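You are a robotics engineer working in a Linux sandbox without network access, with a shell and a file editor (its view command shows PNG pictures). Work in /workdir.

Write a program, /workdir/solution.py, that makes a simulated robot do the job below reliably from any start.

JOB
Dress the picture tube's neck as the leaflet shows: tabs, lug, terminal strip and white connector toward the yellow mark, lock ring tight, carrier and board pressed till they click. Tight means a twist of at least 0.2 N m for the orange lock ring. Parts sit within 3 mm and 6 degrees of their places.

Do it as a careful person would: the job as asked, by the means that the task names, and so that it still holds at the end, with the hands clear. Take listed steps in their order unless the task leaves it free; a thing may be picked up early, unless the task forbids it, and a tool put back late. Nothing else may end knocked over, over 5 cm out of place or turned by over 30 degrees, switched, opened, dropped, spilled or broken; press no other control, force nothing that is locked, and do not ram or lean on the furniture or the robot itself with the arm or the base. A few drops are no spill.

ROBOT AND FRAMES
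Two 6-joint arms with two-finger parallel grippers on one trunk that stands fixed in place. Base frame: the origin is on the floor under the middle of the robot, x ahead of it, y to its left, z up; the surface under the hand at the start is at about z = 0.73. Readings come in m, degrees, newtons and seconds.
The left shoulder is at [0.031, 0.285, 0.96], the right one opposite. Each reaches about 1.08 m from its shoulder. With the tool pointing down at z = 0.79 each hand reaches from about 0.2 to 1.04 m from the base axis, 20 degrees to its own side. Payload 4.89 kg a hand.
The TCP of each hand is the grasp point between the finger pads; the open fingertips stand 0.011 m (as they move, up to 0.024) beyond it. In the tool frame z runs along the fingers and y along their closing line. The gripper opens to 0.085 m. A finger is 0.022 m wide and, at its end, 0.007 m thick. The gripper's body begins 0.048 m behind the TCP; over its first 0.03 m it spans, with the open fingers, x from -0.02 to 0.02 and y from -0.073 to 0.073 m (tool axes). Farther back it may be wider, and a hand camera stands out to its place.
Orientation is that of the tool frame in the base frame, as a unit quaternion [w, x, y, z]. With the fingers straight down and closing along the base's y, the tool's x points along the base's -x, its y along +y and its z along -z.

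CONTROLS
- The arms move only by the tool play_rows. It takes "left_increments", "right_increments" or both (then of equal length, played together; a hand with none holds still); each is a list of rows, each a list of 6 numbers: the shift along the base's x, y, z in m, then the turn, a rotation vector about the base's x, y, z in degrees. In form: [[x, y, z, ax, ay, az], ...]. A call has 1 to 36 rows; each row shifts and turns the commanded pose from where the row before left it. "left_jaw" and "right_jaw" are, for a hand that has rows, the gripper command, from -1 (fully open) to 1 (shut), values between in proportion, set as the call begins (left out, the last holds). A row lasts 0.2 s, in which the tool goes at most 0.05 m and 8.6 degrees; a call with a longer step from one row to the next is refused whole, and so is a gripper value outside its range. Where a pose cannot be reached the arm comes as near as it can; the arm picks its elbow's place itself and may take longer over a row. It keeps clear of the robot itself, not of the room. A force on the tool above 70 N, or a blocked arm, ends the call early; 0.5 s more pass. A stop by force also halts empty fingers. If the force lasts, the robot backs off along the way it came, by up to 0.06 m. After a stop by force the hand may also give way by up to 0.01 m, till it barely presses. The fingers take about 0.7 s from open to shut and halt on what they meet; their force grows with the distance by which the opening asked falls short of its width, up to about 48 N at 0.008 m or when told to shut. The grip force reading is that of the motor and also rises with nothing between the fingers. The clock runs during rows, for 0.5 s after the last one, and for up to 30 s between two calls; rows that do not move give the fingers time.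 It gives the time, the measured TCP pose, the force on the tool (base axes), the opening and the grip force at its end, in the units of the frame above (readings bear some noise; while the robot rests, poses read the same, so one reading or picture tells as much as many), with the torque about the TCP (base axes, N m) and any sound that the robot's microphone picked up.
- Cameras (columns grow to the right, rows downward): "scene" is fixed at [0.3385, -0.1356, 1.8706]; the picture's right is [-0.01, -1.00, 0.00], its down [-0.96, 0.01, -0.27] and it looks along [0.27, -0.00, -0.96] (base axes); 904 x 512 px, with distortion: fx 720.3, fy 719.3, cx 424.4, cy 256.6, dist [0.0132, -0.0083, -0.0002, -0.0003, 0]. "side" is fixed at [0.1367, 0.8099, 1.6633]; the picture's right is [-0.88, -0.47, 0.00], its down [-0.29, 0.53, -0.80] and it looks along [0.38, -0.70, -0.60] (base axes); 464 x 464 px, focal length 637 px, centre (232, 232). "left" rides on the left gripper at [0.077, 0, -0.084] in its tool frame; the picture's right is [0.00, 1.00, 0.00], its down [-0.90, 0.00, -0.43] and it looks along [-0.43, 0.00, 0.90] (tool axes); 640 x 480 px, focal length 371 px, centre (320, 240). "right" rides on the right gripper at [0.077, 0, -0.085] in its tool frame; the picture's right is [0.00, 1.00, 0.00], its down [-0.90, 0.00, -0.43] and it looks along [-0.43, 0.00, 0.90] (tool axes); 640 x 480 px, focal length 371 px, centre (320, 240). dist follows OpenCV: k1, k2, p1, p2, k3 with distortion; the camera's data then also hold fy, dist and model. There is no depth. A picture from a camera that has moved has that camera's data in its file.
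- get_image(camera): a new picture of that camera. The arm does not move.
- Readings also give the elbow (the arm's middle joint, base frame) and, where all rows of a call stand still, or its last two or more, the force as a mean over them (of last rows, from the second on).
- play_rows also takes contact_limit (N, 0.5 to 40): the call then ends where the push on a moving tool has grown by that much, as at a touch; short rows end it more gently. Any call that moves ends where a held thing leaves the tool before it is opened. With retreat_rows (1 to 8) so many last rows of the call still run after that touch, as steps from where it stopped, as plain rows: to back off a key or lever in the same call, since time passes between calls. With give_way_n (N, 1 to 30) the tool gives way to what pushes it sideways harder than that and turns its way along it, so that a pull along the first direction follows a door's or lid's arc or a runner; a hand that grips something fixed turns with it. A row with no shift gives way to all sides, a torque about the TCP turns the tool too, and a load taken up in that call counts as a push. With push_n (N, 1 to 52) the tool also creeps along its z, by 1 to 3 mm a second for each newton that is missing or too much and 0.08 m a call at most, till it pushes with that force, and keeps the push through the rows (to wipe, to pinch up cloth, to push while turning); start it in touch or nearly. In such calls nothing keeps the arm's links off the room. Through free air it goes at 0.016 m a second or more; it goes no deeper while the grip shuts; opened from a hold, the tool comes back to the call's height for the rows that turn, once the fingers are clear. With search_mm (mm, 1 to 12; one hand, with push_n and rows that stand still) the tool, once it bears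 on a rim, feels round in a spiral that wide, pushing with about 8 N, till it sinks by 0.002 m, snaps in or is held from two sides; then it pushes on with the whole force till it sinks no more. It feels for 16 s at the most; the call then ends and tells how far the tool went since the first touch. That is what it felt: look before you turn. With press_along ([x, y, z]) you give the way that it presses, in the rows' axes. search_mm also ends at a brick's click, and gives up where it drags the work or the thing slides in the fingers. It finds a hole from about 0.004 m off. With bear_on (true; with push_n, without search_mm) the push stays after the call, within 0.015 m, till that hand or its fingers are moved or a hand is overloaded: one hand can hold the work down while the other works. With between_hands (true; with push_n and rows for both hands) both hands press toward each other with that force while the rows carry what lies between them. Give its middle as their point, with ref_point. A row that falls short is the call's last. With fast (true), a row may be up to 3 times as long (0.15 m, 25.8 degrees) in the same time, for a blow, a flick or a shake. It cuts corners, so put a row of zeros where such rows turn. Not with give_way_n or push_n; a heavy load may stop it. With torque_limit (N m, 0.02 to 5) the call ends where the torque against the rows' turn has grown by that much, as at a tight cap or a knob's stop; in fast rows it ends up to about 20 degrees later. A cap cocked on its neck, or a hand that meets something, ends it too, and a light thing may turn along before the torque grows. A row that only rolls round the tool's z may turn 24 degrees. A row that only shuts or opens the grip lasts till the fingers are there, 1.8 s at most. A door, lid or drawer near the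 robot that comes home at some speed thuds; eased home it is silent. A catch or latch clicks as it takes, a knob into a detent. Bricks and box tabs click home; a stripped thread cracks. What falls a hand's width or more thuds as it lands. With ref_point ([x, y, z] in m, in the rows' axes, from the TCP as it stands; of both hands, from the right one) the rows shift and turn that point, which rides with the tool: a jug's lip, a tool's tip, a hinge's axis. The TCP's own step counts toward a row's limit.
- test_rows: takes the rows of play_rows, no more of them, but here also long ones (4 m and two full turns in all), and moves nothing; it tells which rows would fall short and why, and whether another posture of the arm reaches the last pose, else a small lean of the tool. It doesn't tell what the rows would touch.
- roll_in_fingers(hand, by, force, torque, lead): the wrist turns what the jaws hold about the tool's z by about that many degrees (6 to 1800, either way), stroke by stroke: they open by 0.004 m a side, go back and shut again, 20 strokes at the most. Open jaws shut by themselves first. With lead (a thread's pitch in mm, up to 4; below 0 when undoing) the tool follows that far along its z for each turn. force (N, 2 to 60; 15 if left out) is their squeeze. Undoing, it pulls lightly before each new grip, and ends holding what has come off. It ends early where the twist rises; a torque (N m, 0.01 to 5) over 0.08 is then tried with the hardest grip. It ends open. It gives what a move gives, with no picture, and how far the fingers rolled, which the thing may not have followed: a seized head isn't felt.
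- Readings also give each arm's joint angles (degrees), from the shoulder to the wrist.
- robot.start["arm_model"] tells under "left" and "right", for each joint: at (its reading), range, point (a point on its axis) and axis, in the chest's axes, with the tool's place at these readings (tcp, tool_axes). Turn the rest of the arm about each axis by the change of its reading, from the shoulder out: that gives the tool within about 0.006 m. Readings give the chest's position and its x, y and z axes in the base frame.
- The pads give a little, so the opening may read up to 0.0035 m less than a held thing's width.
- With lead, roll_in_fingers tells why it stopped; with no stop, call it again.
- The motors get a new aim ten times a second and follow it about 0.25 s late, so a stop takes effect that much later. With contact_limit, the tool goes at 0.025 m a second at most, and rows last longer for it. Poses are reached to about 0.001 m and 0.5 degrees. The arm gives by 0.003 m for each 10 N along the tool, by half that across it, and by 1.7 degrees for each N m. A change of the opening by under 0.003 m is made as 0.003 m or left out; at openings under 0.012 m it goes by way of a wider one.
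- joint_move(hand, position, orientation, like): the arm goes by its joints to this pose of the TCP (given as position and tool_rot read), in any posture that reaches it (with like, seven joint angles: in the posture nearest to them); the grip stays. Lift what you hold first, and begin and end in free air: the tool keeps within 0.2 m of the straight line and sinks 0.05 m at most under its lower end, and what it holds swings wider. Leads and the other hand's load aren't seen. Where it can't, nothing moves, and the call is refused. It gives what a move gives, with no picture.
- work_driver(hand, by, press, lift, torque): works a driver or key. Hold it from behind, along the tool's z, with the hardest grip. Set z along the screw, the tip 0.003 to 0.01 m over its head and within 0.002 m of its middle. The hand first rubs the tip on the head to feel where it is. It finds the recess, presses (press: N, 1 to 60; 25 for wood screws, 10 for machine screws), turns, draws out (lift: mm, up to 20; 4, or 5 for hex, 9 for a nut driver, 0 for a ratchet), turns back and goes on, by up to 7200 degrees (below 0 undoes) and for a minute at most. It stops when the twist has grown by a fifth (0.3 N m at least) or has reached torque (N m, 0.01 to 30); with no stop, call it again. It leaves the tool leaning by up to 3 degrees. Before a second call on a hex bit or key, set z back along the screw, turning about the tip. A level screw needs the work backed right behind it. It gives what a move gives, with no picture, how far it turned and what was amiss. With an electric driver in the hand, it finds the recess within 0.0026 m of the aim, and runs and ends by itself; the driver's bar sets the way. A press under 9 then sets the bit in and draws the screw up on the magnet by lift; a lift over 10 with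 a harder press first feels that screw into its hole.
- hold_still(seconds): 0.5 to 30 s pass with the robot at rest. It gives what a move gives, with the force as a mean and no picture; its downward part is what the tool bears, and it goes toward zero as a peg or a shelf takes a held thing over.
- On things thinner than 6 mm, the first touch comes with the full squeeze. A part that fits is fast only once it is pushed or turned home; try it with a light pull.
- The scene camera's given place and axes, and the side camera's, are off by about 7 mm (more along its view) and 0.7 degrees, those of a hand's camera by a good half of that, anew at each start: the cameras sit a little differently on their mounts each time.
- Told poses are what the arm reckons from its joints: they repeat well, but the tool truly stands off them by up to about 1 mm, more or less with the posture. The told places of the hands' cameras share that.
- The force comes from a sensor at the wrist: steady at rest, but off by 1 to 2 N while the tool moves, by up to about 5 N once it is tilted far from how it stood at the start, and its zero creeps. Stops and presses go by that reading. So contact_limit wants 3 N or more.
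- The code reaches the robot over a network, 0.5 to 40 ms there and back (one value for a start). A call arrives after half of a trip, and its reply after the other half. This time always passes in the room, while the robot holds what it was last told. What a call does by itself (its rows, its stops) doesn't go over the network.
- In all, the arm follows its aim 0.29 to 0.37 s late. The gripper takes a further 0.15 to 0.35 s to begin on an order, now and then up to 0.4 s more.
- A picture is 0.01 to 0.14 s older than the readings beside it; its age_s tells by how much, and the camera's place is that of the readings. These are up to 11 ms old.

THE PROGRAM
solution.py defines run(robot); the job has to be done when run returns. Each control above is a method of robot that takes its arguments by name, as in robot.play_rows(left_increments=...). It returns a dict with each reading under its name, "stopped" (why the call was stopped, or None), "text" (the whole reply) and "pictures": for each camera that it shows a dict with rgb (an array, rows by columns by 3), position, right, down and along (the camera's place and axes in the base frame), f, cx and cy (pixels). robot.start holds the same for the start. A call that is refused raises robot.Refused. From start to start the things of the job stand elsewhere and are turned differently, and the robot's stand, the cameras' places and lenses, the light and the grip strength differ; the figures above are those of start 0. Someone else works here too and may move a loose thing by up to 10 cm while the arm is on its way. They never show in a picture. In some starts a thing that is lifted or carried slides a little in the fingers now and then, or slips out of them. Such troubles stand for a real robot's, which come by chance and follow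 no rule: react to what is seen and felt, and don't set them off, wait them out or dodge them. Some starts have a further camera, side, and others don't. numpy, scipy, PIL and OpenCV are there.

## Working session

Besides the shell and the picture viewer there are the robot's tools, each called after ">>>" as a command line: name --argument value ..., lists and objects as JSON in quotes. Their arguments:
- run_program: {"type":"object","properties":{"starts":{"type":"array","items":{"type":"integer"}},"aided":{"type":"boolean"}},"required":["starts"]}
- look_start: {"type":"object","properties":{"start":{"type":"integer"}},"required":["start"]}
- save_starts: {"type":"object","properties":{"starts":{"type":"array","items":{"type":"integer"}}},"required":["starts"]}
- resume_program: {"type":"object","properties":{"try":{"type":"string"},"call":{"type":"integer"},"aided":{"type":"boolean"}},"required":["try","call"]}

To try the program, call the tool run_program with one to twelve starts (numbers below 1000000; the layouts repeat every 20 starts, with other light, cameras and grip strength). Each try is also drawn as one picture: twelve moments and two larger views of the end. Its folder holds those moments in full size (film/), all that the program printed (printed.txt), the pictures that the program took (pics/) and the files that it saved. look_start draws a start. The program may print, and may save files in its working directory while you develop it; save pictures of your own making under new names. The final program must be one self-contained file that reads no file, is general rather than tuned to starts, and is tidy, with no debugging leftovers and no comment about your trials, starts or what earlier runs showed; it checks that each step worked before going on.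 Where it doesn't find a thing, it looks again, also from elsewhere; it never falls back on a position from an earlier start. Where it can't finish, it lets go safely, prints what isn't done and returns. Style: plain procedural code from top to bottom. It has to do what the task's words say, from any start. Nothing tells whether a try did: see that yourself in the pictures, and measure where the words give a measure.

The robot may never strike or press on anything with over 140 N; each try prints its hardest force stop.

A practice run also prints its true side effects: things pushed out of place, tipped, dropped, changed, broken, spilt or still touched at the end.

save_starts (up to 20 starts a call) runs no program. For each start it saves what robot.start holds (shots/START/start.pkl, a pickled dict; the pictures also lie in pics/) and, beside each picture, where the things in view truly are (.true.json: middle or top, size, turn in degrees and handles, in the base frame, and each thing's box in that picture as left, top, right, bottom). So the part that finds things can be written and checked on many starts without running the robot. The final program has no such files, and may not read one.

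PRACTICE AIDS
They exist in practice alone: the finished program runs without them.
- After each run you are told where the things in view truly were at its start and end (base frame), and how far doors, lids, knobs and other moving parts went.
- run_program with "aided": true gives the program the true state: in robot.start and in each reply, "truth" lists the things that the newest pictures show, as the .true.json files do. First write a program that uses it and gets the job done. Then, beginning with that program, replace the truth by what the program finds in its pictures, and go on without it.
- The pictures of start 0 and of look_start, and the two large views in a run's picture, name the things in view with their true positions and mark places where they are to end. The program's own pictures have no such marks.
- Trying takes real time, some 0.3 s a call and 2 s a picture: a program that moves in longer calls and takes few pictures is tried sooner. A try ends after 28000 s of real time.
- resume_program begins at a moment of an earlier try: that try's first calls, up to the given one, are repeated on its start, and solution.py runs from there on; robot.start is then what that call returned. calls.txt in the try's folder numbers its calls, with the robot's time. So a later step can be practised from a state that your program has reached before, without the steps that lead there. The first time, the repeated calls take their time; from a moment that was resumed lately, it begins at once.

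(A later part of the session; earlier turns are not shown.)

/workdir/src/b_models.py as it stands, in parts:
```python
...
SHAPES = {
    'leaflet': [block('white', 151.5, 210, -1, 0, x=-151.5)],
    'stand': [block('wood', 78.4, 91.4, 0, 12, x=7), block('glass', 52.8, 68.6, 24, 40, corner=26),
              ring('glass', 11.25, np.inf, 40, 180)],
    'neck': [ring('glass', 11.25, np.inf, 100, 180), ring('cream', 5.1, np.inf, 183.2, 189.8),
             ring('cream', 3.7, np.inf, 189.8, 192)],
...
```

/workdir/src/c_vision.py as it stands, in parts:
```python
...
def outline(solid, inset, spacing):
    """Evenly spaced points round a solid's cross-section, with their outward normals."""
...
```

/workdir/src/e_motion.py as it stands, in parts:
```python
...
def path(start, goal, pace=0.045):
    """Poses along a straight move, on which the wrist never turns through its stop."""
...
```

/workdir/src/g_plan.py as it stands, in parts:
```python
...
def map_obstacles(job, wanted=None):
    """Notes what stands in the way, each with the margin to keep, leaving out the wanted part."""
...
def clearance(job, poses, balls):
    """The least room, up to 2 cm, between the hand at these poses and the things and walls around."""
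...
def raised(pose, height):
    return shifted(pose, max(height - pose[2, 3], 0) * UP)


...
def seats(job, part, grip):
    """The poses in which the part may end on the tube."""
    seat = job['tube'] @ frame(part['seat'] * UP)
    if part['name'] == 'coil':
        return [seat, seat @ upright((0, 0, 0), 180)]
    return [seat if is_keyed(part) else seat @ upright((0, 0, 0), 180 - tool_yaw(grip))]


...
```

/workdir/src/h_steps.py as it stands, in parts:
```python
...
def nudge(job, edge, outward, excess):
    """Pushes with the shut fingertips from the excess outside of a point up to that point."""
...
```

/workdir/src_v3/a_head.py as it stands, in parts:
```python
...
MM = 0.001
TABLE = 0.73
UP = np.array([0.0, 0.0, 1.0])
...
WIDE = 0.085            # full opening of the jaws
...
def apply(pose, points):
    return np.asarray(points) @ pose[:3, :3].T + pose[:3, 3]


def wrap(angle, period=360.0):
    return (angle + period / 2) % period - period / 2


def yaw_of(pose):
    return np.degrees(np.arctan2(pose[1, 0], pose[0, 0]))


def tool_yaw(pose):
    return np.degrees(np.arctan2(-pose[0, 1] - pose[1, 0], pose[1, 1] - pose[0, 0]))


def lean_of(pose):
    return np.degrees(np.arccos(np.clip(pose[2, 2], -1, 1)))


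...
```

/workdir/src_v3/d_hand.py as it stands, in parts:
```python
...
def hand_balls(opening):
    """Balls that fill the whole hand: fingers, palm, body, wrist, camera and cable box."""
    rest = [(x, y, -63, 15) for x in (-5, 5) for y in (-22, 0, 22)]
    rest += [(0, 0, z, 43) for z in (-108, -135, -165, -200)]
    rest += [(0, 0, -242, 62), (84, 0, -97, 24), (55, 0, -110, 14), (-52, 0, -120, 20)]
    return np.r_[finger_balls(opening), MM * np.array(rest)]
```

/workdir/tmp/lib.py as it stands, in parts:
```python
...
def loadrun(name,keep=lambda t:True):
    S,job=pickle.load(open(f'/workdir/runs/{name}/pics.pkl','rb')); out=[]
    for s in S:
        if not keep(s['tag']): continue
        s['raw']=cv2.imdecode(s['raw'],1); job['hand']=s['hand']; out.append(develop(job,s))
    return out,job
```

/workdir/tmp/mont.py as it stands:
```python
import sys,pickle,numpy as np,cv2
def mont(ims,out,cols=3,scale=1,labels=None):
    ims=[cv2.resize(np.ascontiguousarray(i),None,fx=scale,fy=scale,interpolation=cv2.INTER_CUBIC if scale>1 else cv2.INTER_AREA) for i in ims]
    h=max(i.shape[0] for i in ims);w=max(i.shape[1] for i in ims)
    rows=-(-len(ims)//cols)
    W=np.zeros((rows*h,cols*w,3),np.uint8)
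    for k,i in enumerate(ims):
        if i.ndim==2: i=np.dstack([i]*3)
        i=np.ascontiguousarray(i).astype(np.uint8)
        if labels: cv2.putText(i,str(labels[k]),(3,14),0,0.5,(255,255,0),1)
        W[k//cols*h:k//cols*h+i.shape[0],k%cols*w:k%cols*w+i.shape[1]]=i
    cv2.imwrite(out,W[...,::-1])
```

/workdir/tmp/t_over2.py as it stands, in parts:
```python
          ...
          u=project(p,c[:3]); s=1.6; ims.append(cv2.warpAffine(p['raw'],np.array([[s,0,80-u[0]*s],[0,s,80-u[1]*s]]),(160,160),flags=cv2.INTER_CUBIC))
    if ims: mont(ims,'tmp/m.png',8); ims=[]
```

```bash
cd /workdir; cat runs/045_start40/printed.txt; ls runs/045_start40/film runs/045_start40/pics; cat dev/devtools.py; cat tmp/lib.py; cat mk.sh
```

```text
  loose [('board', 0.36)]
tube [ 0.6802 -0.1445  0.7294] [ 0.  -0.   0.5] 180.0 leaflet [ 0.799 -0.1  ] [ 0.516 -0.592  0.994  0.204] 0.51 0.47
STEP 0 coil call 30 t 38 cpu 29
  inspect coil right E[-0.1  0.7  0.2] 0.2 tilt 7/7 [0.54, 0.55] [(0.888, -10), (0.888, 45)]
  plan cost 6.08 0.022 [0.048 0.051 0.022]
  take coil yaw -65 lean 19 off [-0.3  0.1  0. ] 
  coil down 0.0079 [-1.2  0.   0.2]
  coil lies [-2.8  1.3  1. ] 1.8 0.3 belief 0.49 E[ 0.4 -0.2  0.4] -0.2 tilt 0/0
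   >> 71 ['stopped in row 7 (right hand): the force on the tool passed its limit at 89 N (the readings are from']
A move was refused: row 1 steps farther than a row can; nothing moved
Not fitted as the leaflet shows: coil, yoke, band, carrier, red, spacer, green, spacer, blue, lock, board
real 190 cpu 44
.
runs/045_start40/film:
00_0s.png
01_12s.png
02_20s.png
03_34s.png
04_69s.png
05_76s.png
06_91s.png
07_98s.png
08_110s.png
09_125s.png
10_132s.png
11_146s.png

runs/045_start40/pics:
000_left.json
000_left.png
000_right.json
000_right.png
000_scene.json
000_scene.png
000_side.json
000_side.png
001_right.json
001_right.png
002_left.json
002_left.png
008_right.json
008_right.png
010_right.json
010_right.png
012_right.json
012_right.png
015_right.json
015_right.png
017_right.json
017_right.png
019_right.json
019_right.png
023_right.json
023_right.png
025_right.json
025_right.png
028_right.json
028_right.png
030_right.json
030_right.png
033_right.json
033_right.png
035_right.json
035_right.png
045_right.json
045_right.png
051_right.json
051_right.png
083_right.json
083_right.png
086_right.json
086_right.png

# ======== DEV ONLY
import pickle, traceback
DEV=dict(shots=[],tag='',truth=None)
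OFF={'band':.0036,'red':.0066,'green':.0066,'blue':.0066}
HT=dict(coil=.01,yoke=.044,band=.008,carrier=.038,red=.005,green=.005,blue=.005,spacer=.005,lock=.01,board=.021)
def tpose(truth,name,near):
    over=name.startswith('overturned'); name=name.split()[-1]; key={'green':'green mag'}.get(name,name)
    c=[t for t in truth or [] if key in t['name']]
    if not c: return None
    t=min(c,key=lambda t:np.linalg.norm(np.array(t['centre'])-near)); DEV['tilt']=t['tilt']
    return upright(t['centre'],t['yaw']-90)@frame((-OFF.get(name,0),0,-HT[name]/2))
class Spy:
    def __init__(s,r): s.r=r; s.n=0
    def __getattr__(s,k):
        f=getattr(s.r,k)
        if k in('start','Refused'): return f
        def g(**a):
            r=f(**a); s.n+=1; DEV['n']=s.n
            if k=='get_image': DEV['truth']=r.get('truth')
            elif k!='test_rows':
                ex=[l[:100] for l in r['text'].split('\n') if not l.startswith(('left','right','chest','time_s')) and 'as much as was asked' not in l and 'so far' not in l and 'torque grew' not in l and 'snap' not in l]
                if ex: print('   >>',s.n,ex)
            return r
        return g
_shoot=shoot
def shoot(job):
    s=_shoot(job); s['n']=len(DEV['shots'])
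    DEV['shots'].append(dict(s,raw=cv2.imencode('.jpg',s['raw'],[cv2.IMWRITE_JPEG_QUALITY,98,cv2.IMWRITE_JPEG_SAMPLING_FACTOR,cv2.IMWRITE_JPEG_SAMPLING_FACTOR_444])[1],truth=DEV['truth'],hand=job['hand'],call=DEV['n'],tag=DEV['tag']+' '+'/'.join(f.name for f in traceback.extract_stack()[-4:-1] if f.name not in('look','main','run','g')))); DEV['job']=job
    return s
def dump():
    pickle.dump((DEV['shots'],{k:v for k,v in DEV['job'].items() if k in('cameras','tube','leaflet','bench','woodwork','pegs','parts','loose','done')}),open('pics.pkl','wb'))
    print(' '*PAD+'.')
def err(part,pose):
    T=tpose(DEV['truth'],part['name'],pose[:3,3])
    if T is None: return '%s %.1f'%(pose[:3,3].round(4),yaw_of(pose))
    return 'E%s %.1f tilt %.0f/%s'%(((pose-T)[:3,3]*1000).round(1),wrap(yaw_of(pose)-yaw_of(T),180 if part['name']=='coil' else 360)*is_keyed(part),lean_of(pose),DEV['tilt'])
_run=run
def run(robot):
    import time; t=time.time()
    try: _run(Spy(robot))
    except Exception: print(traceback.format_exc())
    finally: print('real',round(time.time()-t),'cpu',round(time.process_time())); dump()
RESUME=None; STOP=99; PAD=0
_mount=mount
def mount(job,part):
    pickle.dump({k:v for k,v in job.items() if k not in('robot','reply','obstacles')},open('job%d.pkl'%job['done'],'wb'))
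    import time
    print('STEP',job['done'],part['name'],'call',DEV.get('n'),'t',round(job['reply']['time_s']),'cpu',round(time.process_time()))
    DEV['tag']=part['name']; DEV['job']=job
    if job['done']>=STOP: return False
    return _mount(job,part)
_survey=survey
def survey(job):
    if RESUME is None: return _survey(job)
    job.update(pickle.load(open('/workdir/runs/'+RESUME,'rb'))); DEV['job']=job; return True
def stack():
    T={k:t for t in DEV['truth'] or [] for k in('red','green mag','blue','carrier','lock') if k in t['name']}
    if len(T)<5 or T['lock']['centre'][2]<.85: return 'TRUE %s'%[int(T[k]['yaw']+90) for k in('red','green mag','blue') if k in T and T[k]['centre'][2]>.85]
    return 'TRUE %s carrier %d rel %d z %.3f'%([int(T[k]['yaw']+90) for k in('red','green mag','blue')],T['carrier']['yaw'],wrap(T['lock']['yaw']-T['carrier']['yaw']),T['lock']['centre'][2])
import pickle,sys,glob
sys.path.insert(0,'/workdir/tmp')
from mont import mont
for _f in sorted(glob.glob('/workdir/src/[a-y]_*.py')): exec(compile(open(_f).read(),_f,'exec'))
STARTS=(1,2,3,4,5,7,8,9,11,14,15,18)
def whitegain(rgb):
    px=rgb[::2,::2].reshape(-1,3).astype(float); px=px[px.max(1)<250]
    px=px[px.min(1)>=np.percentile(px.min(1),96)]
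    w=np.median(px,0); return w.mean()/w
def conv(p,gain):
    C=np.eye(4); C[:3,:3]=np.array([p['right'],p['down'],p['along']]).T; C[:3,3]=p['position']
    T=np.eye(4); T[:3,:3]=p['R']; T[:3,3]=p['tcp']
    q=dict(camera=C,f=p['f'],centre=np.array([319.5,239.5]),tag=p['tag'],truth=p.get('truth'),tool=T,raw=p['rgb'])
    q['rgb']=cv2.GaussianBlur((p['rgb']*gain/255).astype(np.float32),(0,0),.6)
    free=np.zeros((480,640),np.uint8); free[2:-2,2:-2]=1
    b=finger_balls(p.get('w',.085)); W=apply(T,b[:,:3]); d=apply(np.linalg.inv(C),W)[:,2]
    for uv,r in zip(project(q,W),b[:,3]*q['f']/d): cv2.circle(free,tuple(int(x) for x in uv),int(r*1.2),0,-1)
    q['free']=free>0; q['tone']=np.log(q['rgb']+.1); q['tone'][free==0]=np.nan
    return q
def load(s,keep=lambda t:True):
    P=pickle.load(open(f'/workdir/data/{s}.pkl','rb')); g=whitegain(P[1]['rgb'])
    return [conv(p,g) for p in P if keep(p['tag'])]
OFF={'band':.0036,'red':.0066,'green':.0066,'blue':.0066}
HT=dict(coil=.01,yoke=.044,band=.008,carrier=.038,red=.005,green=.005,blue=.005,spacer=.005,lock=.01,board=.021)
def tpose(p,name,near=None):
    key={'green':'green mag'}.get(name,name)
    c=[t for t in p['truth'] if key in t['name']]
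    if not c: return None
    near=p['tool'][:3,3] if near is None else near
    t=min(c,key=lambda t:np.linalg.norm(np.array(t['centre'])-near))
    return upright(t['centre'],t['yaw']-90)@frame((-OFF.get(name,0),0,-HT[name]/2))
def draw(p,shape,pose,half=90,scale=2.5,others=(),mask=False):
    e=sight(shape,pose,[p],others)[0][1]; uv=project(p,apply(pose,e[:,:3]))
    c=np.clip(uv.mean(0),0,[640,480]).astype(int)-half
    raw=p['raw'] if 'raw' in p else np.clip(p['rgb']*255,0,255).astype(np.uint8)
    if mask: raw=raw.copy(); raw[~p['free'],2]=120
    im=cv2.warpAffine(raw,np.array([[scale,0,-c[0]*scale],[0,scale,-c[1]*scale]],float),(int(2*half*scale),)*2,flags=cv2.INTER_CUBIC)
    for (u,v),k in zip((uv-c)*scale,e[:,8]): cv2.circle(im,(int(u*16),int(v*16)),12,(255,0,255) if k else (0,255,255),-1,cv2.LINE_AA,4)
    return im
def loadrun(name,keep=lambda t:True):
    S,job=pickle.load(open(f'/workdir/runs/{name}/pics.pkl','rb')); out=[]
    for s in S:
        if not keep(s['tag']): continue
        s['raw']=cv2.imdecode(s['raw'],1); job['hand']=s['hand']; out.append(develop(job,s))
    return out,job
#!/bin/bash
cd /workdir
if [ "$1" = final ]; then cat src/[a-y]_*.py | grep -v '#D$' > solution.py; else cat src/[a-y]_*.py dev/devtools.py $1 > solution.py; fi
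python -c "import solution" && wc -l solution.py
```

View /workdir/runs/045_start40/film.png

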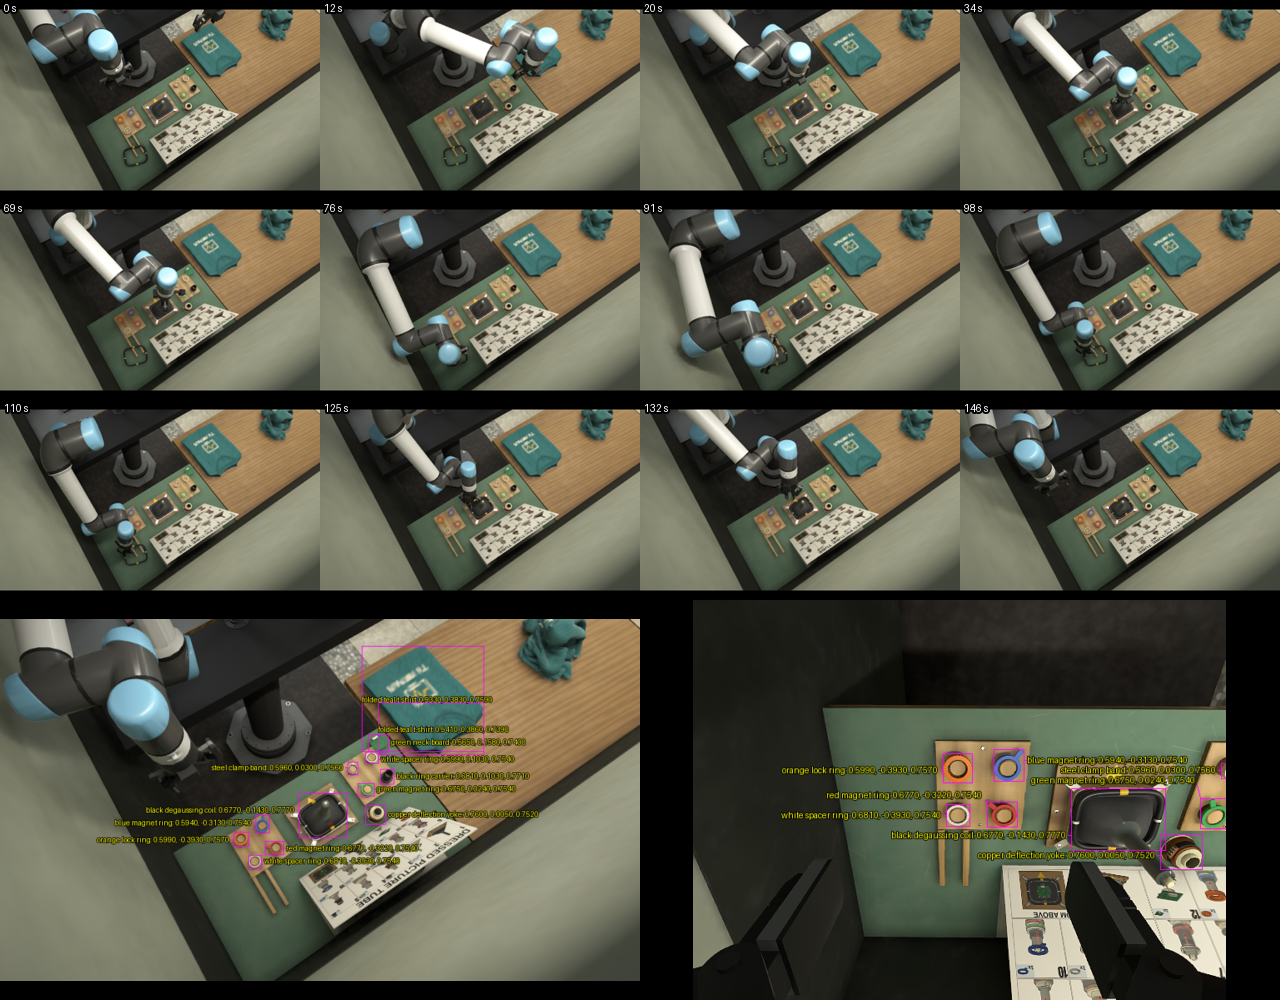

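```bash
cd /workdir; cat src/d_hand.py; cat src/b_models.py | tail -45; cat > tmp/c40.py <<'E'
exec(open('/workdir/tmp/lib.py').read())
P,job=loadrun('045_start40')
print([(p['call'],p['tool'][:3,3].round(3),round(tool_yaw(p['tool']))) for p in P[-3:]])
part=job['parts'][0]
pose=part['pose']; print(pose)
map_obstacles(job,part)
start0=P[-1]['tool']
def reachable(job,poses): return True
def travel(job,goal,opening=None,load=None):
    balls=hand_balls(WIDE)
    lowest = TABLE + 0.07 + np.max(balls[:, 2] + balls[:, 3])
    for height in np.arange(lowest, 1.1, 0.02):
        if clearance(job, path(raised(start0, height), raised(goal, height), 0.012), balls) > 0.007: break
    print('height',height,'goal',goal[:3,3],tool_yaw(goal),180-lean_of(goal))
    for i,p in enumerate(path(start0,raised(goal,height))):
        out=[]
        for o in (WIDE,0.04,0):
            b=hand_balls(o); m=apply(p,b[:,:3])
            out.append([round(float(np.min(t.query(m)[0]-b[:,3]))*1000) for t,_ in job['obstacles']])
        print(i,p[:3,3].round(3),round(tool_yaw(p)),out)
    raise SystemExit
shape = SHAPES['coil']
points, normals = (np.c_[each, np.zeros(len(each))] for each in outline(shape[0], 0, 0.006))
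seat = min(seats(job, part, None), key=lambda each: abs(wrap(yaw_of(each) - yaw_of(pose))))
outward = normals @ seat[:3, :3].T
excess = np.sum((apply(pose, points) - apply(seat, points)) * outward, 1) * (np.abs(normals).max(1) > 0.99)
worst = np.flatnonzero(excess > excess.max() - 0.7 * MM)
worst = worst[outward[worst] @ outward[excess.argmax()] > 0.9]
nudge(job, apply(seat, points[worst].mean(0) + 0.004 * UP), outward[worst].mean(0), excess.max())
E
python tmp/c40.py; python tmp/anom.py 045 | cut -c1-220
```

```text
# ---------------------------------------------------------------- the hand's shape

def overhang(opening):
    """How far the fingertips stand beyond the TCP."""
    return float(np.interp(opening, [0.01, 0.028, 0.042, 0.055, 0.07, 0.085],
                           [0.0244, 0.0237, 0.0222, 0.020, 0.0163, 0.011]))


def finger_balls(opening):
    """Balls (x, y, z, radius) in the tool frame that fill the fingers and their links."""
    tip, face = overhang(opening) / MM, opening / 2 / MM
    knuckle = np.array([55 + face / 6, -63.5 - face * 0.55])
    joint = np.array([face + 25.5, tip - 51])
    balls = [(x, face + 3.5, tip - rise, 3.7) for x in (-7.5, -2.5, 2.5, 7.5) for rise in np.arange(3.5, 40, 4)]
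    for start, end, half_width in ((np.array([face + 8, tip - 30]), joint, 7), (joint, knuckle, 7),
                                   (np.array([face + 7.5, tip - 44.5]), np.array([13, -77]), 13)):
        balls += [(x, *point, 7.5) for x in (-half_width, 0, half_width) for point in np.linspace(start, end, 7)]
    balls = MM * np.array(balls)
    return np.r_[balls, balls * [1, -1, 1, 1]]


def hand_balls(opening):
    """Balls that fill the whole hand: fingers, palm, body, wrist, camera and cable box."""
    rest = [(x, y, -63, 15) for x in (-5, 5) for y in (-22, 0, 22)]
    rest += [(0, 0, z, 43) for z in (-108, -135, -165, -200)]
    rest += [(0, 0, -242, 62), (84, 0, -97, 24), (55, 0, -110, 14), (-52, 0, -120, 20)]
    return np.r_[finger_balls(opening), MM * np.array(rest)]

             ring('black', 25, 3, 13, 23.5), ring('copper', 22.6, 3, 23.5, 31.5),
             block('copper', 2, 11, 12, 29.3, x=27.2)],
    'band': [ring('steel', 16.4, 2.4, 7, 7.6), block('steel', 4, 2.8, 6.3, 6.9, x=19.4),
             block('steel', 1.1, 8.1, 4.6, 5.4, x=20.3)],
    'carrier': [ring('charcoal', 19.9, 6.9, 0.3, 2), ring('charcoal', 13.2, 1.9, 2, 37.7)],
    'red': magnet('red'),
    'green': magnet('green'),
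    'blue': magnet('blue'),
    'spacer': [ring('white', 19, 4.5, 1, 4.8)],
    'lock': [ring('orange', 21.5, 7.4, 0.6, 9.6)],
    'board': [block('lacquer', 24, 24, 12.8, 13.8), block('white', 3.5, 10, 13.8, 20.8, x=18.7)],
    # A part that has slipped out of the fingers may lie upside down. Its frame is then at the middle of its top.
    'overturned yoke': [ring('cream', 29, np.inf, -3, -0.3)],
    'overturned board': [block('lacquer', 24, 24, -13.6, -12.6), ring('white', 14, np.inf, -12.6, -0.3)],
}
OVERTURNED = {'overturned yoke': 'yoke', 'overturned board': 'board'}
# How high a loose part's frame may lie over the table (on a peg, a peg board or the bench), and how far it may lean.
RESTS = {name: (0.022, 0.008, 0.0) for name in SHAPES}
RESTS.update({'coil': (0.006,), 'overturned yoke': (0.042,), 'overturned board': (0.019,)})
LEANS = {name: 0 for name in SHAPES}
LEANS.update({'coil': 3, 'overturned yoke': 8, 'overturned board': 8})

# What the hands keep clear of.
FUNNEL = [block('glass', half_x, half_y, high - 7, high, corner=22) for half_x, half_y, high in
          ((39.5, 52.5, 49), (37, 49, 56), (34, 45, 63), (31, 40, 69), (27, 31, 76), (22, 22, 82))]
BARE_TUBE = SHAPES['stand'][:2] + FUNNEL + [ring('glass', 11.5, np.inf, 80, 192)]
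BARE_TUBE += [block('steel', 8, 8, 12, 34, x=x, y=y, corner=6) for x in (-58, 58) for y in (-73, 73)]
DRESSING = [ring('black', 34, np.inf, 80, 204)]
PEG = [ring('wood', 16, np.inf, 8, 22), ring('wood', 12, np.inf, 22, 30)]

# The leaflet's order, with the height of each part's seat over the table.
STEPS = [('coil', 0.042), ('yoke', 0.081), ('band', 0.115), ('carrier', 0.126), ('red', 0.1295), ('spacer', 0.1345),
         ('green', 0.1395), ('spacer', 0.1445), ('blue', 0.1495), ('lock', 0.1545), ('board', 0.182)]
# The height of a part's underside where its bore meets the rim that it has to pass.
RIMS = {'yoke': 0.153, 'band': 0.125, 'carrier': 0.18, 'red': 0.163, 'green': 0.163, 'blue': 0.163,
        'spacer': 0.163, 'lock': 0.163, 'board': 0.19}
NECK = 0.192            # height of the neck's tip
PITCH = 0.0015          # of the lock ring's thread
TIGHT = 0.4             # N m, well over the 0.2 that is asked for
# Where the fingers hold a part: its width there, and the fingertips' height over its underside, deep and shallow.
GRIPS = {'yoke': (0.0265, 0.0365), 'band': (0.0325, 0.002), 'carrier': (0.027, 0.006),
         'red': (0.041, -0.0005, 0.0015), 'green': (0.041, -0.0005, 0.0015), 'blue': (0.041, -0.0005, 0.0015),
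         'spacer': (0.039, -0.0005, 0.0015), 'lock': (0.044, 0.002), 'board': (0.048, 0.003, 0.0092),
         'overturned yoke': (0.058, -0.011), 'overturned board': (0.029, -0.009)}
MAGNETS = ('red', 'green', 'blue')
[(42, array([ 0.829, -0.411,  0.888]), 45), (67, array([ 0.681, -0.145,  0.961]), 70), (69, array([ 0.68 , -0.145,  0.961]), -70)]
[[-9.99486873e-01  3.20211750e-02 -7.97178276e-04  6.77390938e-01]
 [-3.20171657e-02 -9.99476658e-01 -4.61643791e-03 -1.43176859e-01]
 [-9.44584845e-04 -4.58854570e-03  9.99989026e-01  7.72424578e-01]
 [ 0.00000000e+00  0.00000000e+00  0.00000000e+00  1.00000000e+00]]
height 0.8112 goal [ 0.60146713 -0.11397313  0.81698158] -2.0421564928089997 11.994363957960928
0 [ 0.68  -0.145  0.961] -70 [[168, 43, 208], [181, 20, 198], [191, 15, 199]]
1 [ 0.673 -0.142  0.948] -64 [[169, 31, 195], [181, 7, 184], [193, 2, 185]]
2 [ 0.666 -0.139  0.935] -58 [[170, 23, 181], [181, 0, 170], [195, -3, 170]]
3 [ 0.659 -0.136  0.922] -52 [[172, 21, 168], [182, 2, 157], [195, -1, 156]]
4 [ 0.652 -0.134  0.909] -45 [[175, 24, 155], [183, 7, 144], [194, 2, 142]]
5 [ 0.645 -0.131  0.896] -39 [[177, 27, 142], [183, 11, 130], [193, 7, 129]]
6 [ 0.637 -0.128  0.882] -33 [[180, 29, 129], [184, 20, 117], [193, 15, 116]]
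7 [ 0.63  -0.125  0.869] -27 [[183, 32, 116], [186, 30, 104], [192, 24, 103]]
8 [ 0.623 -0.122  0.856] -21 [[187, 35, 103], [187, 35, 91], [192, 33, 90]]
9 [ 0.616 -0.12   0.843] -14 [[191, 36, 90], [189, 34, 78], [192, 30, 78]]
10 [ 0.609 -0.117  0.83 ] -8 [[195, 33, 76], [191, 32, 64], [192, 29, 66]]
11 [ 0.601 -0.114  0.817] -2 [[200, 34, 63], [194, 31, 51], [194, 28, 53]]
== 045_start40
    | loose [('board', 0.36)]
   coil | plan cost 6.08 0.022 [0.048 0.051 0.022]
   coil | >> 71 ['stopped in row 7 (right hand): the force on the tool passed its limit at 89 N (the readings are from']
   coil | A move was refused: row 1 steps farther than a row can; nothing moved
   coil | Not fitted as the leaflet shows: coil, yoke, band, carrier, red, spacer, green, spacer, blue, lock, board
   {'coilviews': 1}
== 045_start43
   spacer | turn spacer 0.0 seen [-0.7  0.7  1. ] belief 0.23 err E[-0.4 -0.3  0. ] -0.0 tilt 0/0
   spacer | turn spacer 0.0 seen [-0.9  0.5  1. ] belief 0.05 err E[-0.2  0.4  0.1] -0.0 tilt 0/0
   board | plan cost 7.96 0.064 [0.   0.   0.03]
   {'coilviews': 3, 'Sblue': 1, 'strokes': 4, 'deg': 1071}
== 045_start47
   coil | inspect coil right E[-0.1  0.9 -0.1] -0.1 tilt 1/0 [0.53, 0.49] [(0.879, 14), (0.88, -96)]
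   coil | plan cost 5.96 0.022 [-0.029 -0.063  0.027]
   red | >> 273 ['heard: pop']
   red | inspect red right E[ 0.7  0.7 -0.6] -5.5 tilt 0/14 [0.56, 0.37] [(0.798, 55), (0.798, 0)]
   red | down red 7.1 [-0.3  0.7  1.5]
   red | >> 315 ['heard: pop']
   red | inspect red right E[ 0.5  1.1 -5.7] 2.4 tilt 0/14 [0.53, 0.47] [(0.794, 54), (0.795, 0)]
   spacer | turn spacer 0.0 seen [-0.3  0.   1. ] belief 0.15 err E[ 0.   0.5 -0.5] 0.0 tilt 0/0
   spacer | turn spacer 0.0 seen [-1.7  0.   1. ] belief 0.0 err E[ 1.1 -0.1 -0.5] 0.0 tilt 0/0
   lock | tabs [-2.9 -5.6 -4.1] yaw -11 TRUE [-2, -5, -5] carrier 86 rel -5 z 0.889
   {'coilviews': 2, 'Dred': 8, 'Sred': 2, 'strokes': 4, 'deg': 1067}
== 045_start51
   coil | plan cost 5.95 0.022 [-0.022  0.067  0.022]
   spacer | turn spacer -0.0 seen [-0.6  0.1  1. ] belief 0.0 err E[ 0.1 -0.1 -0.6] 0.0 tilt 0/0
   spacer | turn spacer 0.0 seen [-0.7  0.   1. ] belief 0.0 err E[ 0.  -0.2 -0.5] 0.0 tilt 0/0
   {'coilviews': 2, 'Scarrier': 1, 'strokes': 4, 'deg': 1069}
== 045_start57
   spacer | turn spacer 0.0 seen [-0.3  0.1 -1. ] belief 0.16 err E[0.2 0.3 0.3] -0.0 tilt 0/0
   spacer | turn spacer 0.0 seen [-0.8  0.6  1. ] belief 0.19 err E[-0.1 -0.5 -0.5] -0.0 tilt 0/0
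   {'coilviews': 2, 'strokes': 4, 'deg': 1066}
== 045_start58
   spacer | turn spacer 0.0 seen [-1.1  0.4  1. ] belief 0.12 err E[-0.3 -0.3 -1.2] 0.0 tilt 0/0
   spacer | turn spacer 0.0 seen [-0.4  0.4  1. ] belief 0.13 err E[-1.   0.1 -1.2] 0.0 tilt 0/0
   {'coilviews': 3, 'Scarrier': 1, 'strokes': 4, 'deg': 1074}
```

```bash
cd /workdir; awk '/STEP 3/,/STEP 6/' runs/045_start47/printed.txt | cut -c1-200
```

```text
STEP 3 carrier call 185 t 290 cpu 37
  inspect carrier right E[-0.3  0.9  0.1] 0.0 tilt 0/0 [0.69, 0.58] [(0.839, -51), (0.839, 4)]
  plan cost 0.01 0.043 [-0.    0.    0.03]
  take carrier yaw -1 lean 0 off [ 0.   0.6 -0.1] 
  turn carrier 0.0 seen [ 0.5 -0.1 -1. ] belief 0.42 err E[-0.1  0.3  0.8] 0.0 tilt 0/0
  down carrier 2.3 [-0.4 -0.1  1.4]
  press 1 [-3.4 -0.8 12.6] 0.006 sank 0.0015
  turn carrier -0.0 seen [-0.5 -0.2  1. ] belief 0.52 err E[ 0.3  0.6 -1. ] 0.0 tilt 0/0
STEP 4 red call 229 t 345 cpu 38
  inspect red right E[0.2 0.5 0.3] -0.0 tilt 0/0 [0.74, 0.74] [(0.806, -5), (0.806, 50)]
  plan cost 0.17 0.057 [ 0.    -0.     0.022]
  take red yaw 50 lean 0 off [0.1 0.7 0. ] 
  turn red -0.3 seen [ 0.1 -0.  -1. ] belief 0.68 err E[0.2 0.7 0.2] -0.4 tilt 0/0
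  turn red -0.6 seen [-0. -0. -1.] belief 0.67 err E[0.2 0.7 0.2] -0.7 tilt 0/0
  DRAG red 0.0225 [-1.3  0.4 -2.2]
  DRAG red 0.0213 [-0.9 -0.1 -2.7]
  DRAG red 0.0212 [-1.3  0.8 -0.9]
  DRAG red 0.021 [-0.5  0.5  0.1]
  DRAG red 0.0209 [-0.1  0.2  0. ]
  DRAG red 0.0098 [-0.8  0.6  0.2]
   >> 273 ['heard: pop']
  inspect red right E[ 0.7  0.7 -0.6] -5.5 tilt 0/14 [0.56, 0.37] [(0.798, 55), (0.798, 0)]
  plan cost 0.01 0.057 [ 0.    -0.     0.022]
  take red yaw -4 lean 0 off [ 0.1 -0.1 -0.1] 
  turn red 5.9 seen [ 0.7 -0.1 -3. ] belief 0.34 err E[ 0.2  0.4 -0.4] 0.0 tilt 0/14
  turn red 5.7 seen [ 0.6 -0.1 -3. ] belief 0.34 err E[ 0.2  0.4 -0.4] -0.1 tilt 0/14
  turn red -0.5 seen [-0.3 -0.   1. ] belief 0.37 err E[ 0.9  0.2 -0.5] -0.7 tilt 0/15
  DRAG red 0.0023 [0.  0.6 0.9]
  DRAG red 0.0021 [-0.1  0.6  2.1]
  turn red 0.6 seen [-1.8  0.1 -3. ] belief 0.6 err E[0.3 0.2 2.1] -1.3 tilt 0/15
  down red 7.1 [-0.3  0.7  1.5]
   >> 315 ['heard: pop']
  inspect red right E[ 0.5  1.1 -5.7] 2.4 tilt 0/14 [0.53, 0.47] [(0.794, 54), (0.795, 0)]
  plan cost 0.01 0.057 [ 0.    -0.     0.022]
  take red yaw 3 lean 0 off [-0.5  0.2 -0.1] 
  turn red -1.7 seen [0.5 0.3 1. ] belief 0.45 err E[ 0.5  0.  -5.6] 0.3 tilt 0/14
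  turn red -1.9 seen [0.7 0.3 1. ] belief 0.44 err E[ 0.5  0.  -5.6] 0.0 tilt 0/14
  turn red -0.6 seen [0.3 0.1 1. ] belief 0.46 err E[ 0.6  0.7 -5.7] -0.5 tilt 0/14
  SNAG red 0.0023 [0. 0. 0.] [ 0.3 -0.1] [ 1.7 -0.1  0.2] 352
  SNAG red 0.0028 [0. 0. 0.] [ 0.5 -0. ] [ 3.3 -1.4 -1.6] 357
  turn red 0.1 seen [0.3 0.1 1. ] belief 0.54 err E[ 0.6  0.4 -5.7] -0.5 tilt 0/13
  down red -0.2 [-0.1 -0.7  1.3]
  press 1 [-1.3 -1.1  9. ] 0.006 sank 0.003
  turn red 2.6 seen [-0.3  0.6  1. ] belief 0.71 err E[-0.3 -0.7 -1. ] -0.4 tilt 0/0
STEP 5 spacer call 376 t 522 cpu 42
  inspect spacer right E[ 0.5  0.3 -0.5] 0.0 tilt 0/0 [0.75, 0.71] [(0.807, -48), (0.807, 7)]
  plan cost 0.0 0.055 [-0.    -0.     0.022]
  take spacer yaw 1 lean 0 off [-0.3 -0.1 -0.1] 
  turn spacer 0.0 seen [-0.3  0.   1. ] belief 0.15 err E[ 0.   0.5 -0.5] 0.0 tilt 0/0
  down spacer 3.2 [0.1 0.5 0.4]
  turn spacer -0.0 seen [-0.7  0.2  1. ] belief 0.59 err E[ 0.3 -0.4 -1. ] 0.0 tilt 0/0
  tabs [1.4] yaw 0 TRUE [3]
STEP 6 green call 409 t 564 cpu 42
```

```bash
cd /workdir; cat > tmp/c47.py <<'E'
exec(open('/workdir/tmp/lib.py').read())
P,job=loadrun('045_start47',lambda t:t.startswith('red'))
ims=[]
for p in P:
    t=[t for t in p['truth'] if 'red' in t['name']]
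    print(p['call'],p['tag'],p['tool'][:3,3].round(3),[(x['centre'],x['yaw'],x['tilt']) for x in t],[(x['centre'],x['tilt']) for x in p['truth'] if 'carrier' in x['name']])
    im=p['raw'][120:420,140:500].copy(); cv2.putText(im,str(p['call']),(5,20),0,.6,(255,255,0),2); ims.append(im)
mont(ims[:16],'tmp/m.png',4)
E
python tmp/c47.py
```

```text
235 red take/inspect [ 0.632 -0.416  0.806] [([0.627, -0.422, 0.754], -40.0, 0)] [([0.63, -0.245, 0.875], 0)]
240 red take/inspect [ 0.632 -0.417  0.806] [([0.627, -0.422, 0.754], -40.0, 0)] [([0.63, -0.245, 0.875], 0)]
256 red note_slide/compare [ 0.631 -0.244  0.964] [([0.624, -0.245, 0.944], -90.0, 0)] [([0.63, -0.245, 0.875], 0)]
257 red correct_turn/compare [ 0.631 -0.244  0.964] [([0.624, -0.245, 0.944], -90.0, 0)] [([0.63, -0.245, 0.875], 0)]
284 red take/inspect [ 0.501 -0.15   0.798] [([0.493, -0.151, 0.751], -88.0, 14)] [([0.499, -0.15, 0.749], 0)]
289 red take/inspect [ 0.5   -0.15   0.798] [([0.493, -0.151, 0.751], -88.0, 14)] [([0.499, -0.15, 0.749], 0)]
299 red note_slide/compare [ 0.631 -0.244  0.963] [([0.624, -0.245, 0.944], -84.0, 14)] [([0.63, -0.244, 0.942], 0)]
300 red correct_turn/compare [ 0.631 -0.244  0.963] [([0.624, -0.245, 0.944], -84.0, 14)] [([0.63, -0.244, 0.942], 0)]
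302 red correct_turn/compare [ 0.631 -0.244  0.963] [([0.623, -0.244, 0.944], -90.0, 15)] [([0.63, -0.244, 0.942], 1)]
312 red correct_turn/compare [ 0.631 -0.245  0.887] [([0.624, -0.245, 0.866], -88.0, 15)] [([0.63, -0.245, 0.875], 0)]
326 red take/inspect [ 0.5   -0.15   0.794] [([0.493, -0.15, 0.74], -89.0, 14)] [([0.499, -0.15, 0.749], 0)]
331 red take/inspect [ 0.5   -0.15   0.795] [([0.493, -0.15, 0.74], -89.0, 14)] [([0.499, -0.15, 0.749], 0)]
347 red note_slide/compare [ 0.63  -0.244  0.963] [([0.623, -0.244, 0.949], -92.0, 14)] [([0.629, -0.245, 0.958], 0)]
348 red correct_turn/compare [ 0.63  -0.244  0.963] [([0.623, -0.244, 0.949], -92.0, 14)] [([0.629, -0.245, 0.958], 0)]
350 red correct_turn/compare [ 0.63  -0.244  0.962] [([0.623, -0.245, 0.949], -90.0, 14)] [([0.629, -0.245, 0.958], 0)]
366 red correct_turn/compare [ 0.631 -0.244  0.886] [([0.624, -0.245, 0.872], -89.0, 13)] [([0.63, -0.245, 0.881], 1)]
374 red dress/compare [ 0.631 -0.244  0.877] [([0.624, -0.244, 0.862], -87.0, 0)] [([0.63, -0.245, 0.875], 0)]
```

View /workdir/tmp/m.png

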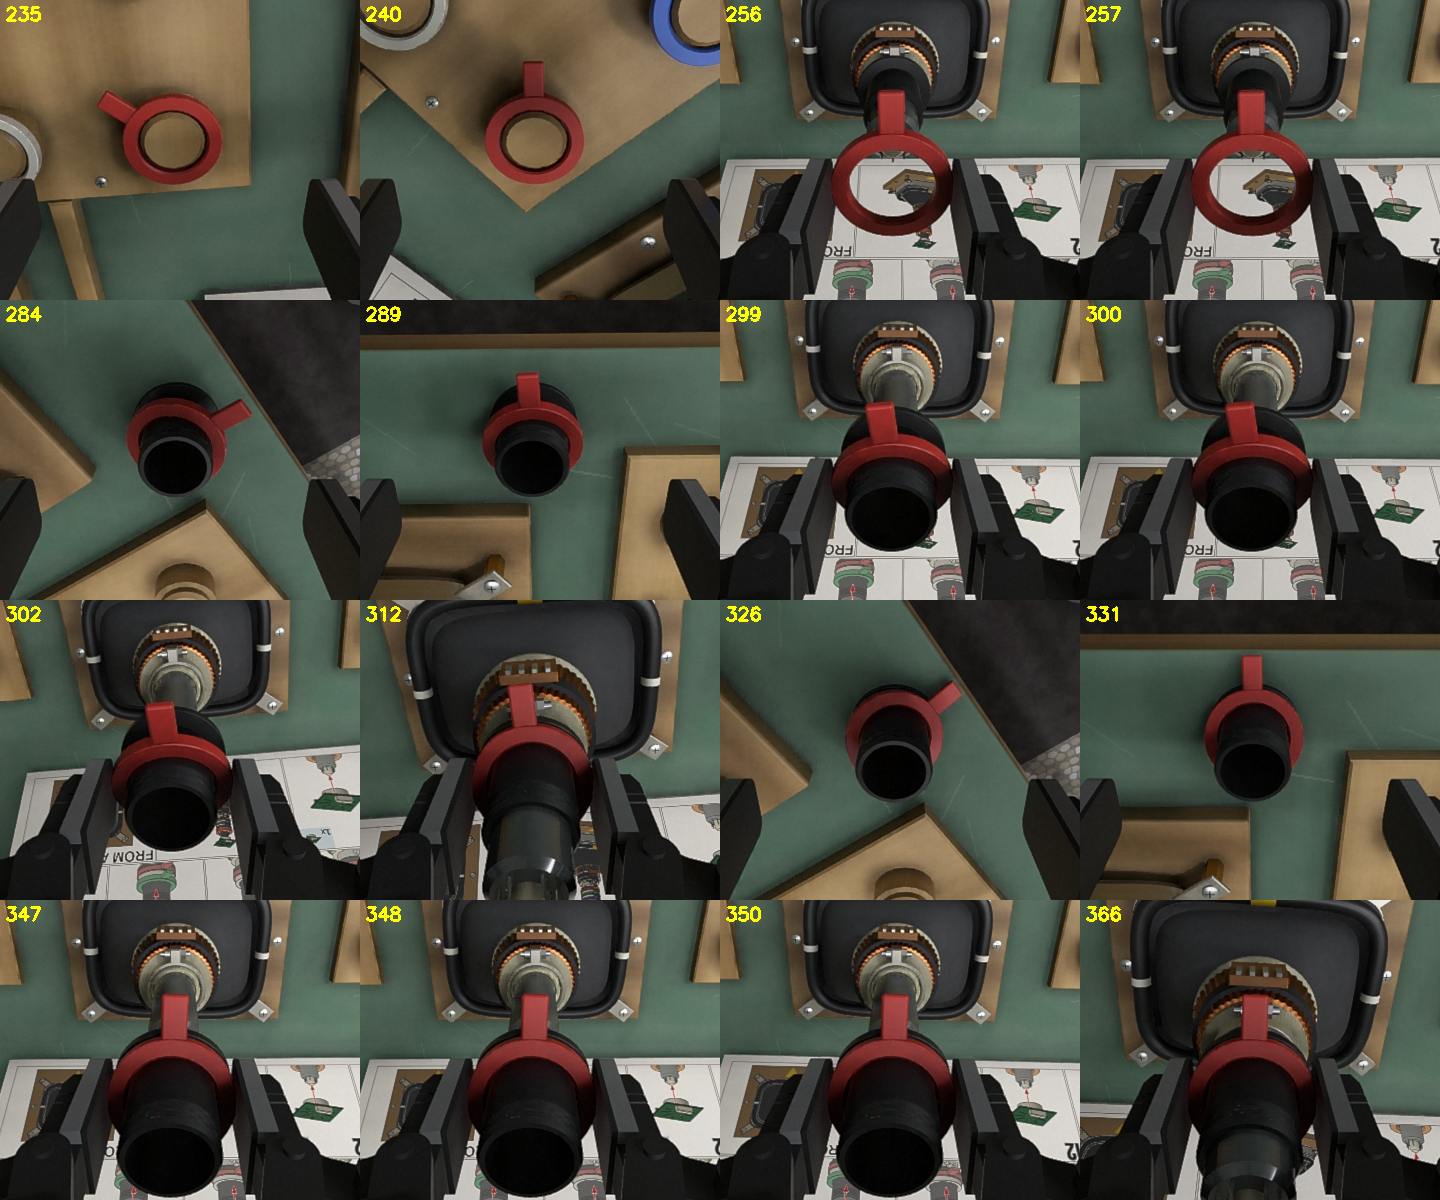

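```bash
cd /workdir; for f in runs/0*/printed.txt; do if grep -q DRAG $f; then echo == $f; grep -A3 DRAG $f | cut -c1-130 | head -14; fi; done | head -120; echo; grep -h "SNAG" runs/0{19,20,21,45}*/printed.txt | awk '{print $2}' | sort | uniq -c; grep -h "  down " runs/0{20,21,45}*/printed.txt | awk '{a[$2]=a[$2]" "$3} END{for(k in a) print k, a[k]}'
```

```text
== runs/045_start47/printed.txt
  DRAG red 0.0225 [-1.3  0.4 -2.2]
  DRAG red 0.0213 [-0.9 -0.1 -2.7]
  DRAG red 0.0212 [-1.3  0.8 -0.9]
  DRAG red 0.021 [-0.5  0.5  0.1]
  DRAG red 0.0209 [-0.1  0.2  0. ]
  DRAG red 0.0098 [-0.8  0.6  0.2]
   >> 273 ['heard: pop']
  inspect red right E[ 0.7  0.7 -0.6] -5.5 tilt 0/14 [0.56, 0.37] [(0.798, 55), (0.798, 0)]
  plan cost 0.01 0.057 [ 0.    -0.     0.022]
--
  DRAG red 0.0023 [0.  0.6 0.9]
  DRAG red 0.0021 [-0.1  0.6  2.1]
  turn red 0.6 seen [-1.8  0.1 -3. ] belief 0.6 err E[0.3 0.2 2.1] -1.3 tilt 0/15
  down red 7.1 [-0.3  0.7  1.5]

      1 band
      1 blue
     21 board
     24 carrier
      3 red
      3 spacer
     16 yoke
lock  8.8 4.9 5.2 5.4 5.3 5.3 5.6 5.4 5.7 5.9 6.1 5.8 5.3 4.9 5.7 5.5 5.4 6.0 5.3 5.4 5.7
spacer  3.5 2.6 3.1 2.9 2.6 2.5 2.4 3.3 2.8 2.7 3.2 3.0 3.0 3.4 2.3 3.0 2.4 3.1 3.2 2.7 3.5 3.0 2.8 3.4 2.9 2.8 2.6 3.1 2.7 2.6 3.7 2.3 2.4 2.7 3.2 3.1 2.6 3.4 3.3 2.7 3.2 2.9
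yoke  4.0 5.1 4.5 5.2 3.8 5.2 4.7 4.8 5.6 4.9 6.5 4.3 5.0 4.4 4.4 4.9 4.1 4.5 4.3 5.2 3.5
board  6.3 1.3 1.5 1.2 1.0 1.3 1.5 1.8 1.6 2.0 1.9 0.2 2.4 1.0 2.1 3.7 3.0 2.2 1.4 1.6 0.6
red  1.3 1.0 1.0 1.3 0.8 0.7 1.6 1.9 0.5 1.6 1.6 1.0 1.1 1.1 1.4 1.0 1.7 7.1 -0.2 1.4 0.9 1.4
carrier  0.3 1.6 1.3 2.2 1.6 1.7 1.8 1.6 2.0 2.3 2.2 1.0 1.6 2.0 2.1 1.8 2.4 2.3 2.5 1.9 2.2
band  5.4 6.4 5.7 6.9 5.8 7.0 4.9 5.9 6.4 6.0 5.4 5.7 6.1 5.7 5.1 5.1 5.5 6.3 5.6 5.0 5.4
blue  1.8 1.5 0.4 0.5 0.9 0.7 1.1 1.1 0.9 0.9 1.2 1.3 1.9 0.9 1.9 1.4 1.5 0.9 1.2 1.1 1.1
green  -0.1 0.4 -0.4 0.8 0.1 -0.8 0.2 0.8 0.2 0.1 0.9 0.1 0.2 -0.3 0.5 0.2 0.5 0.5 0.6 0.4 0.8grep: runs/019*/printed.txt: No such file or directory
```

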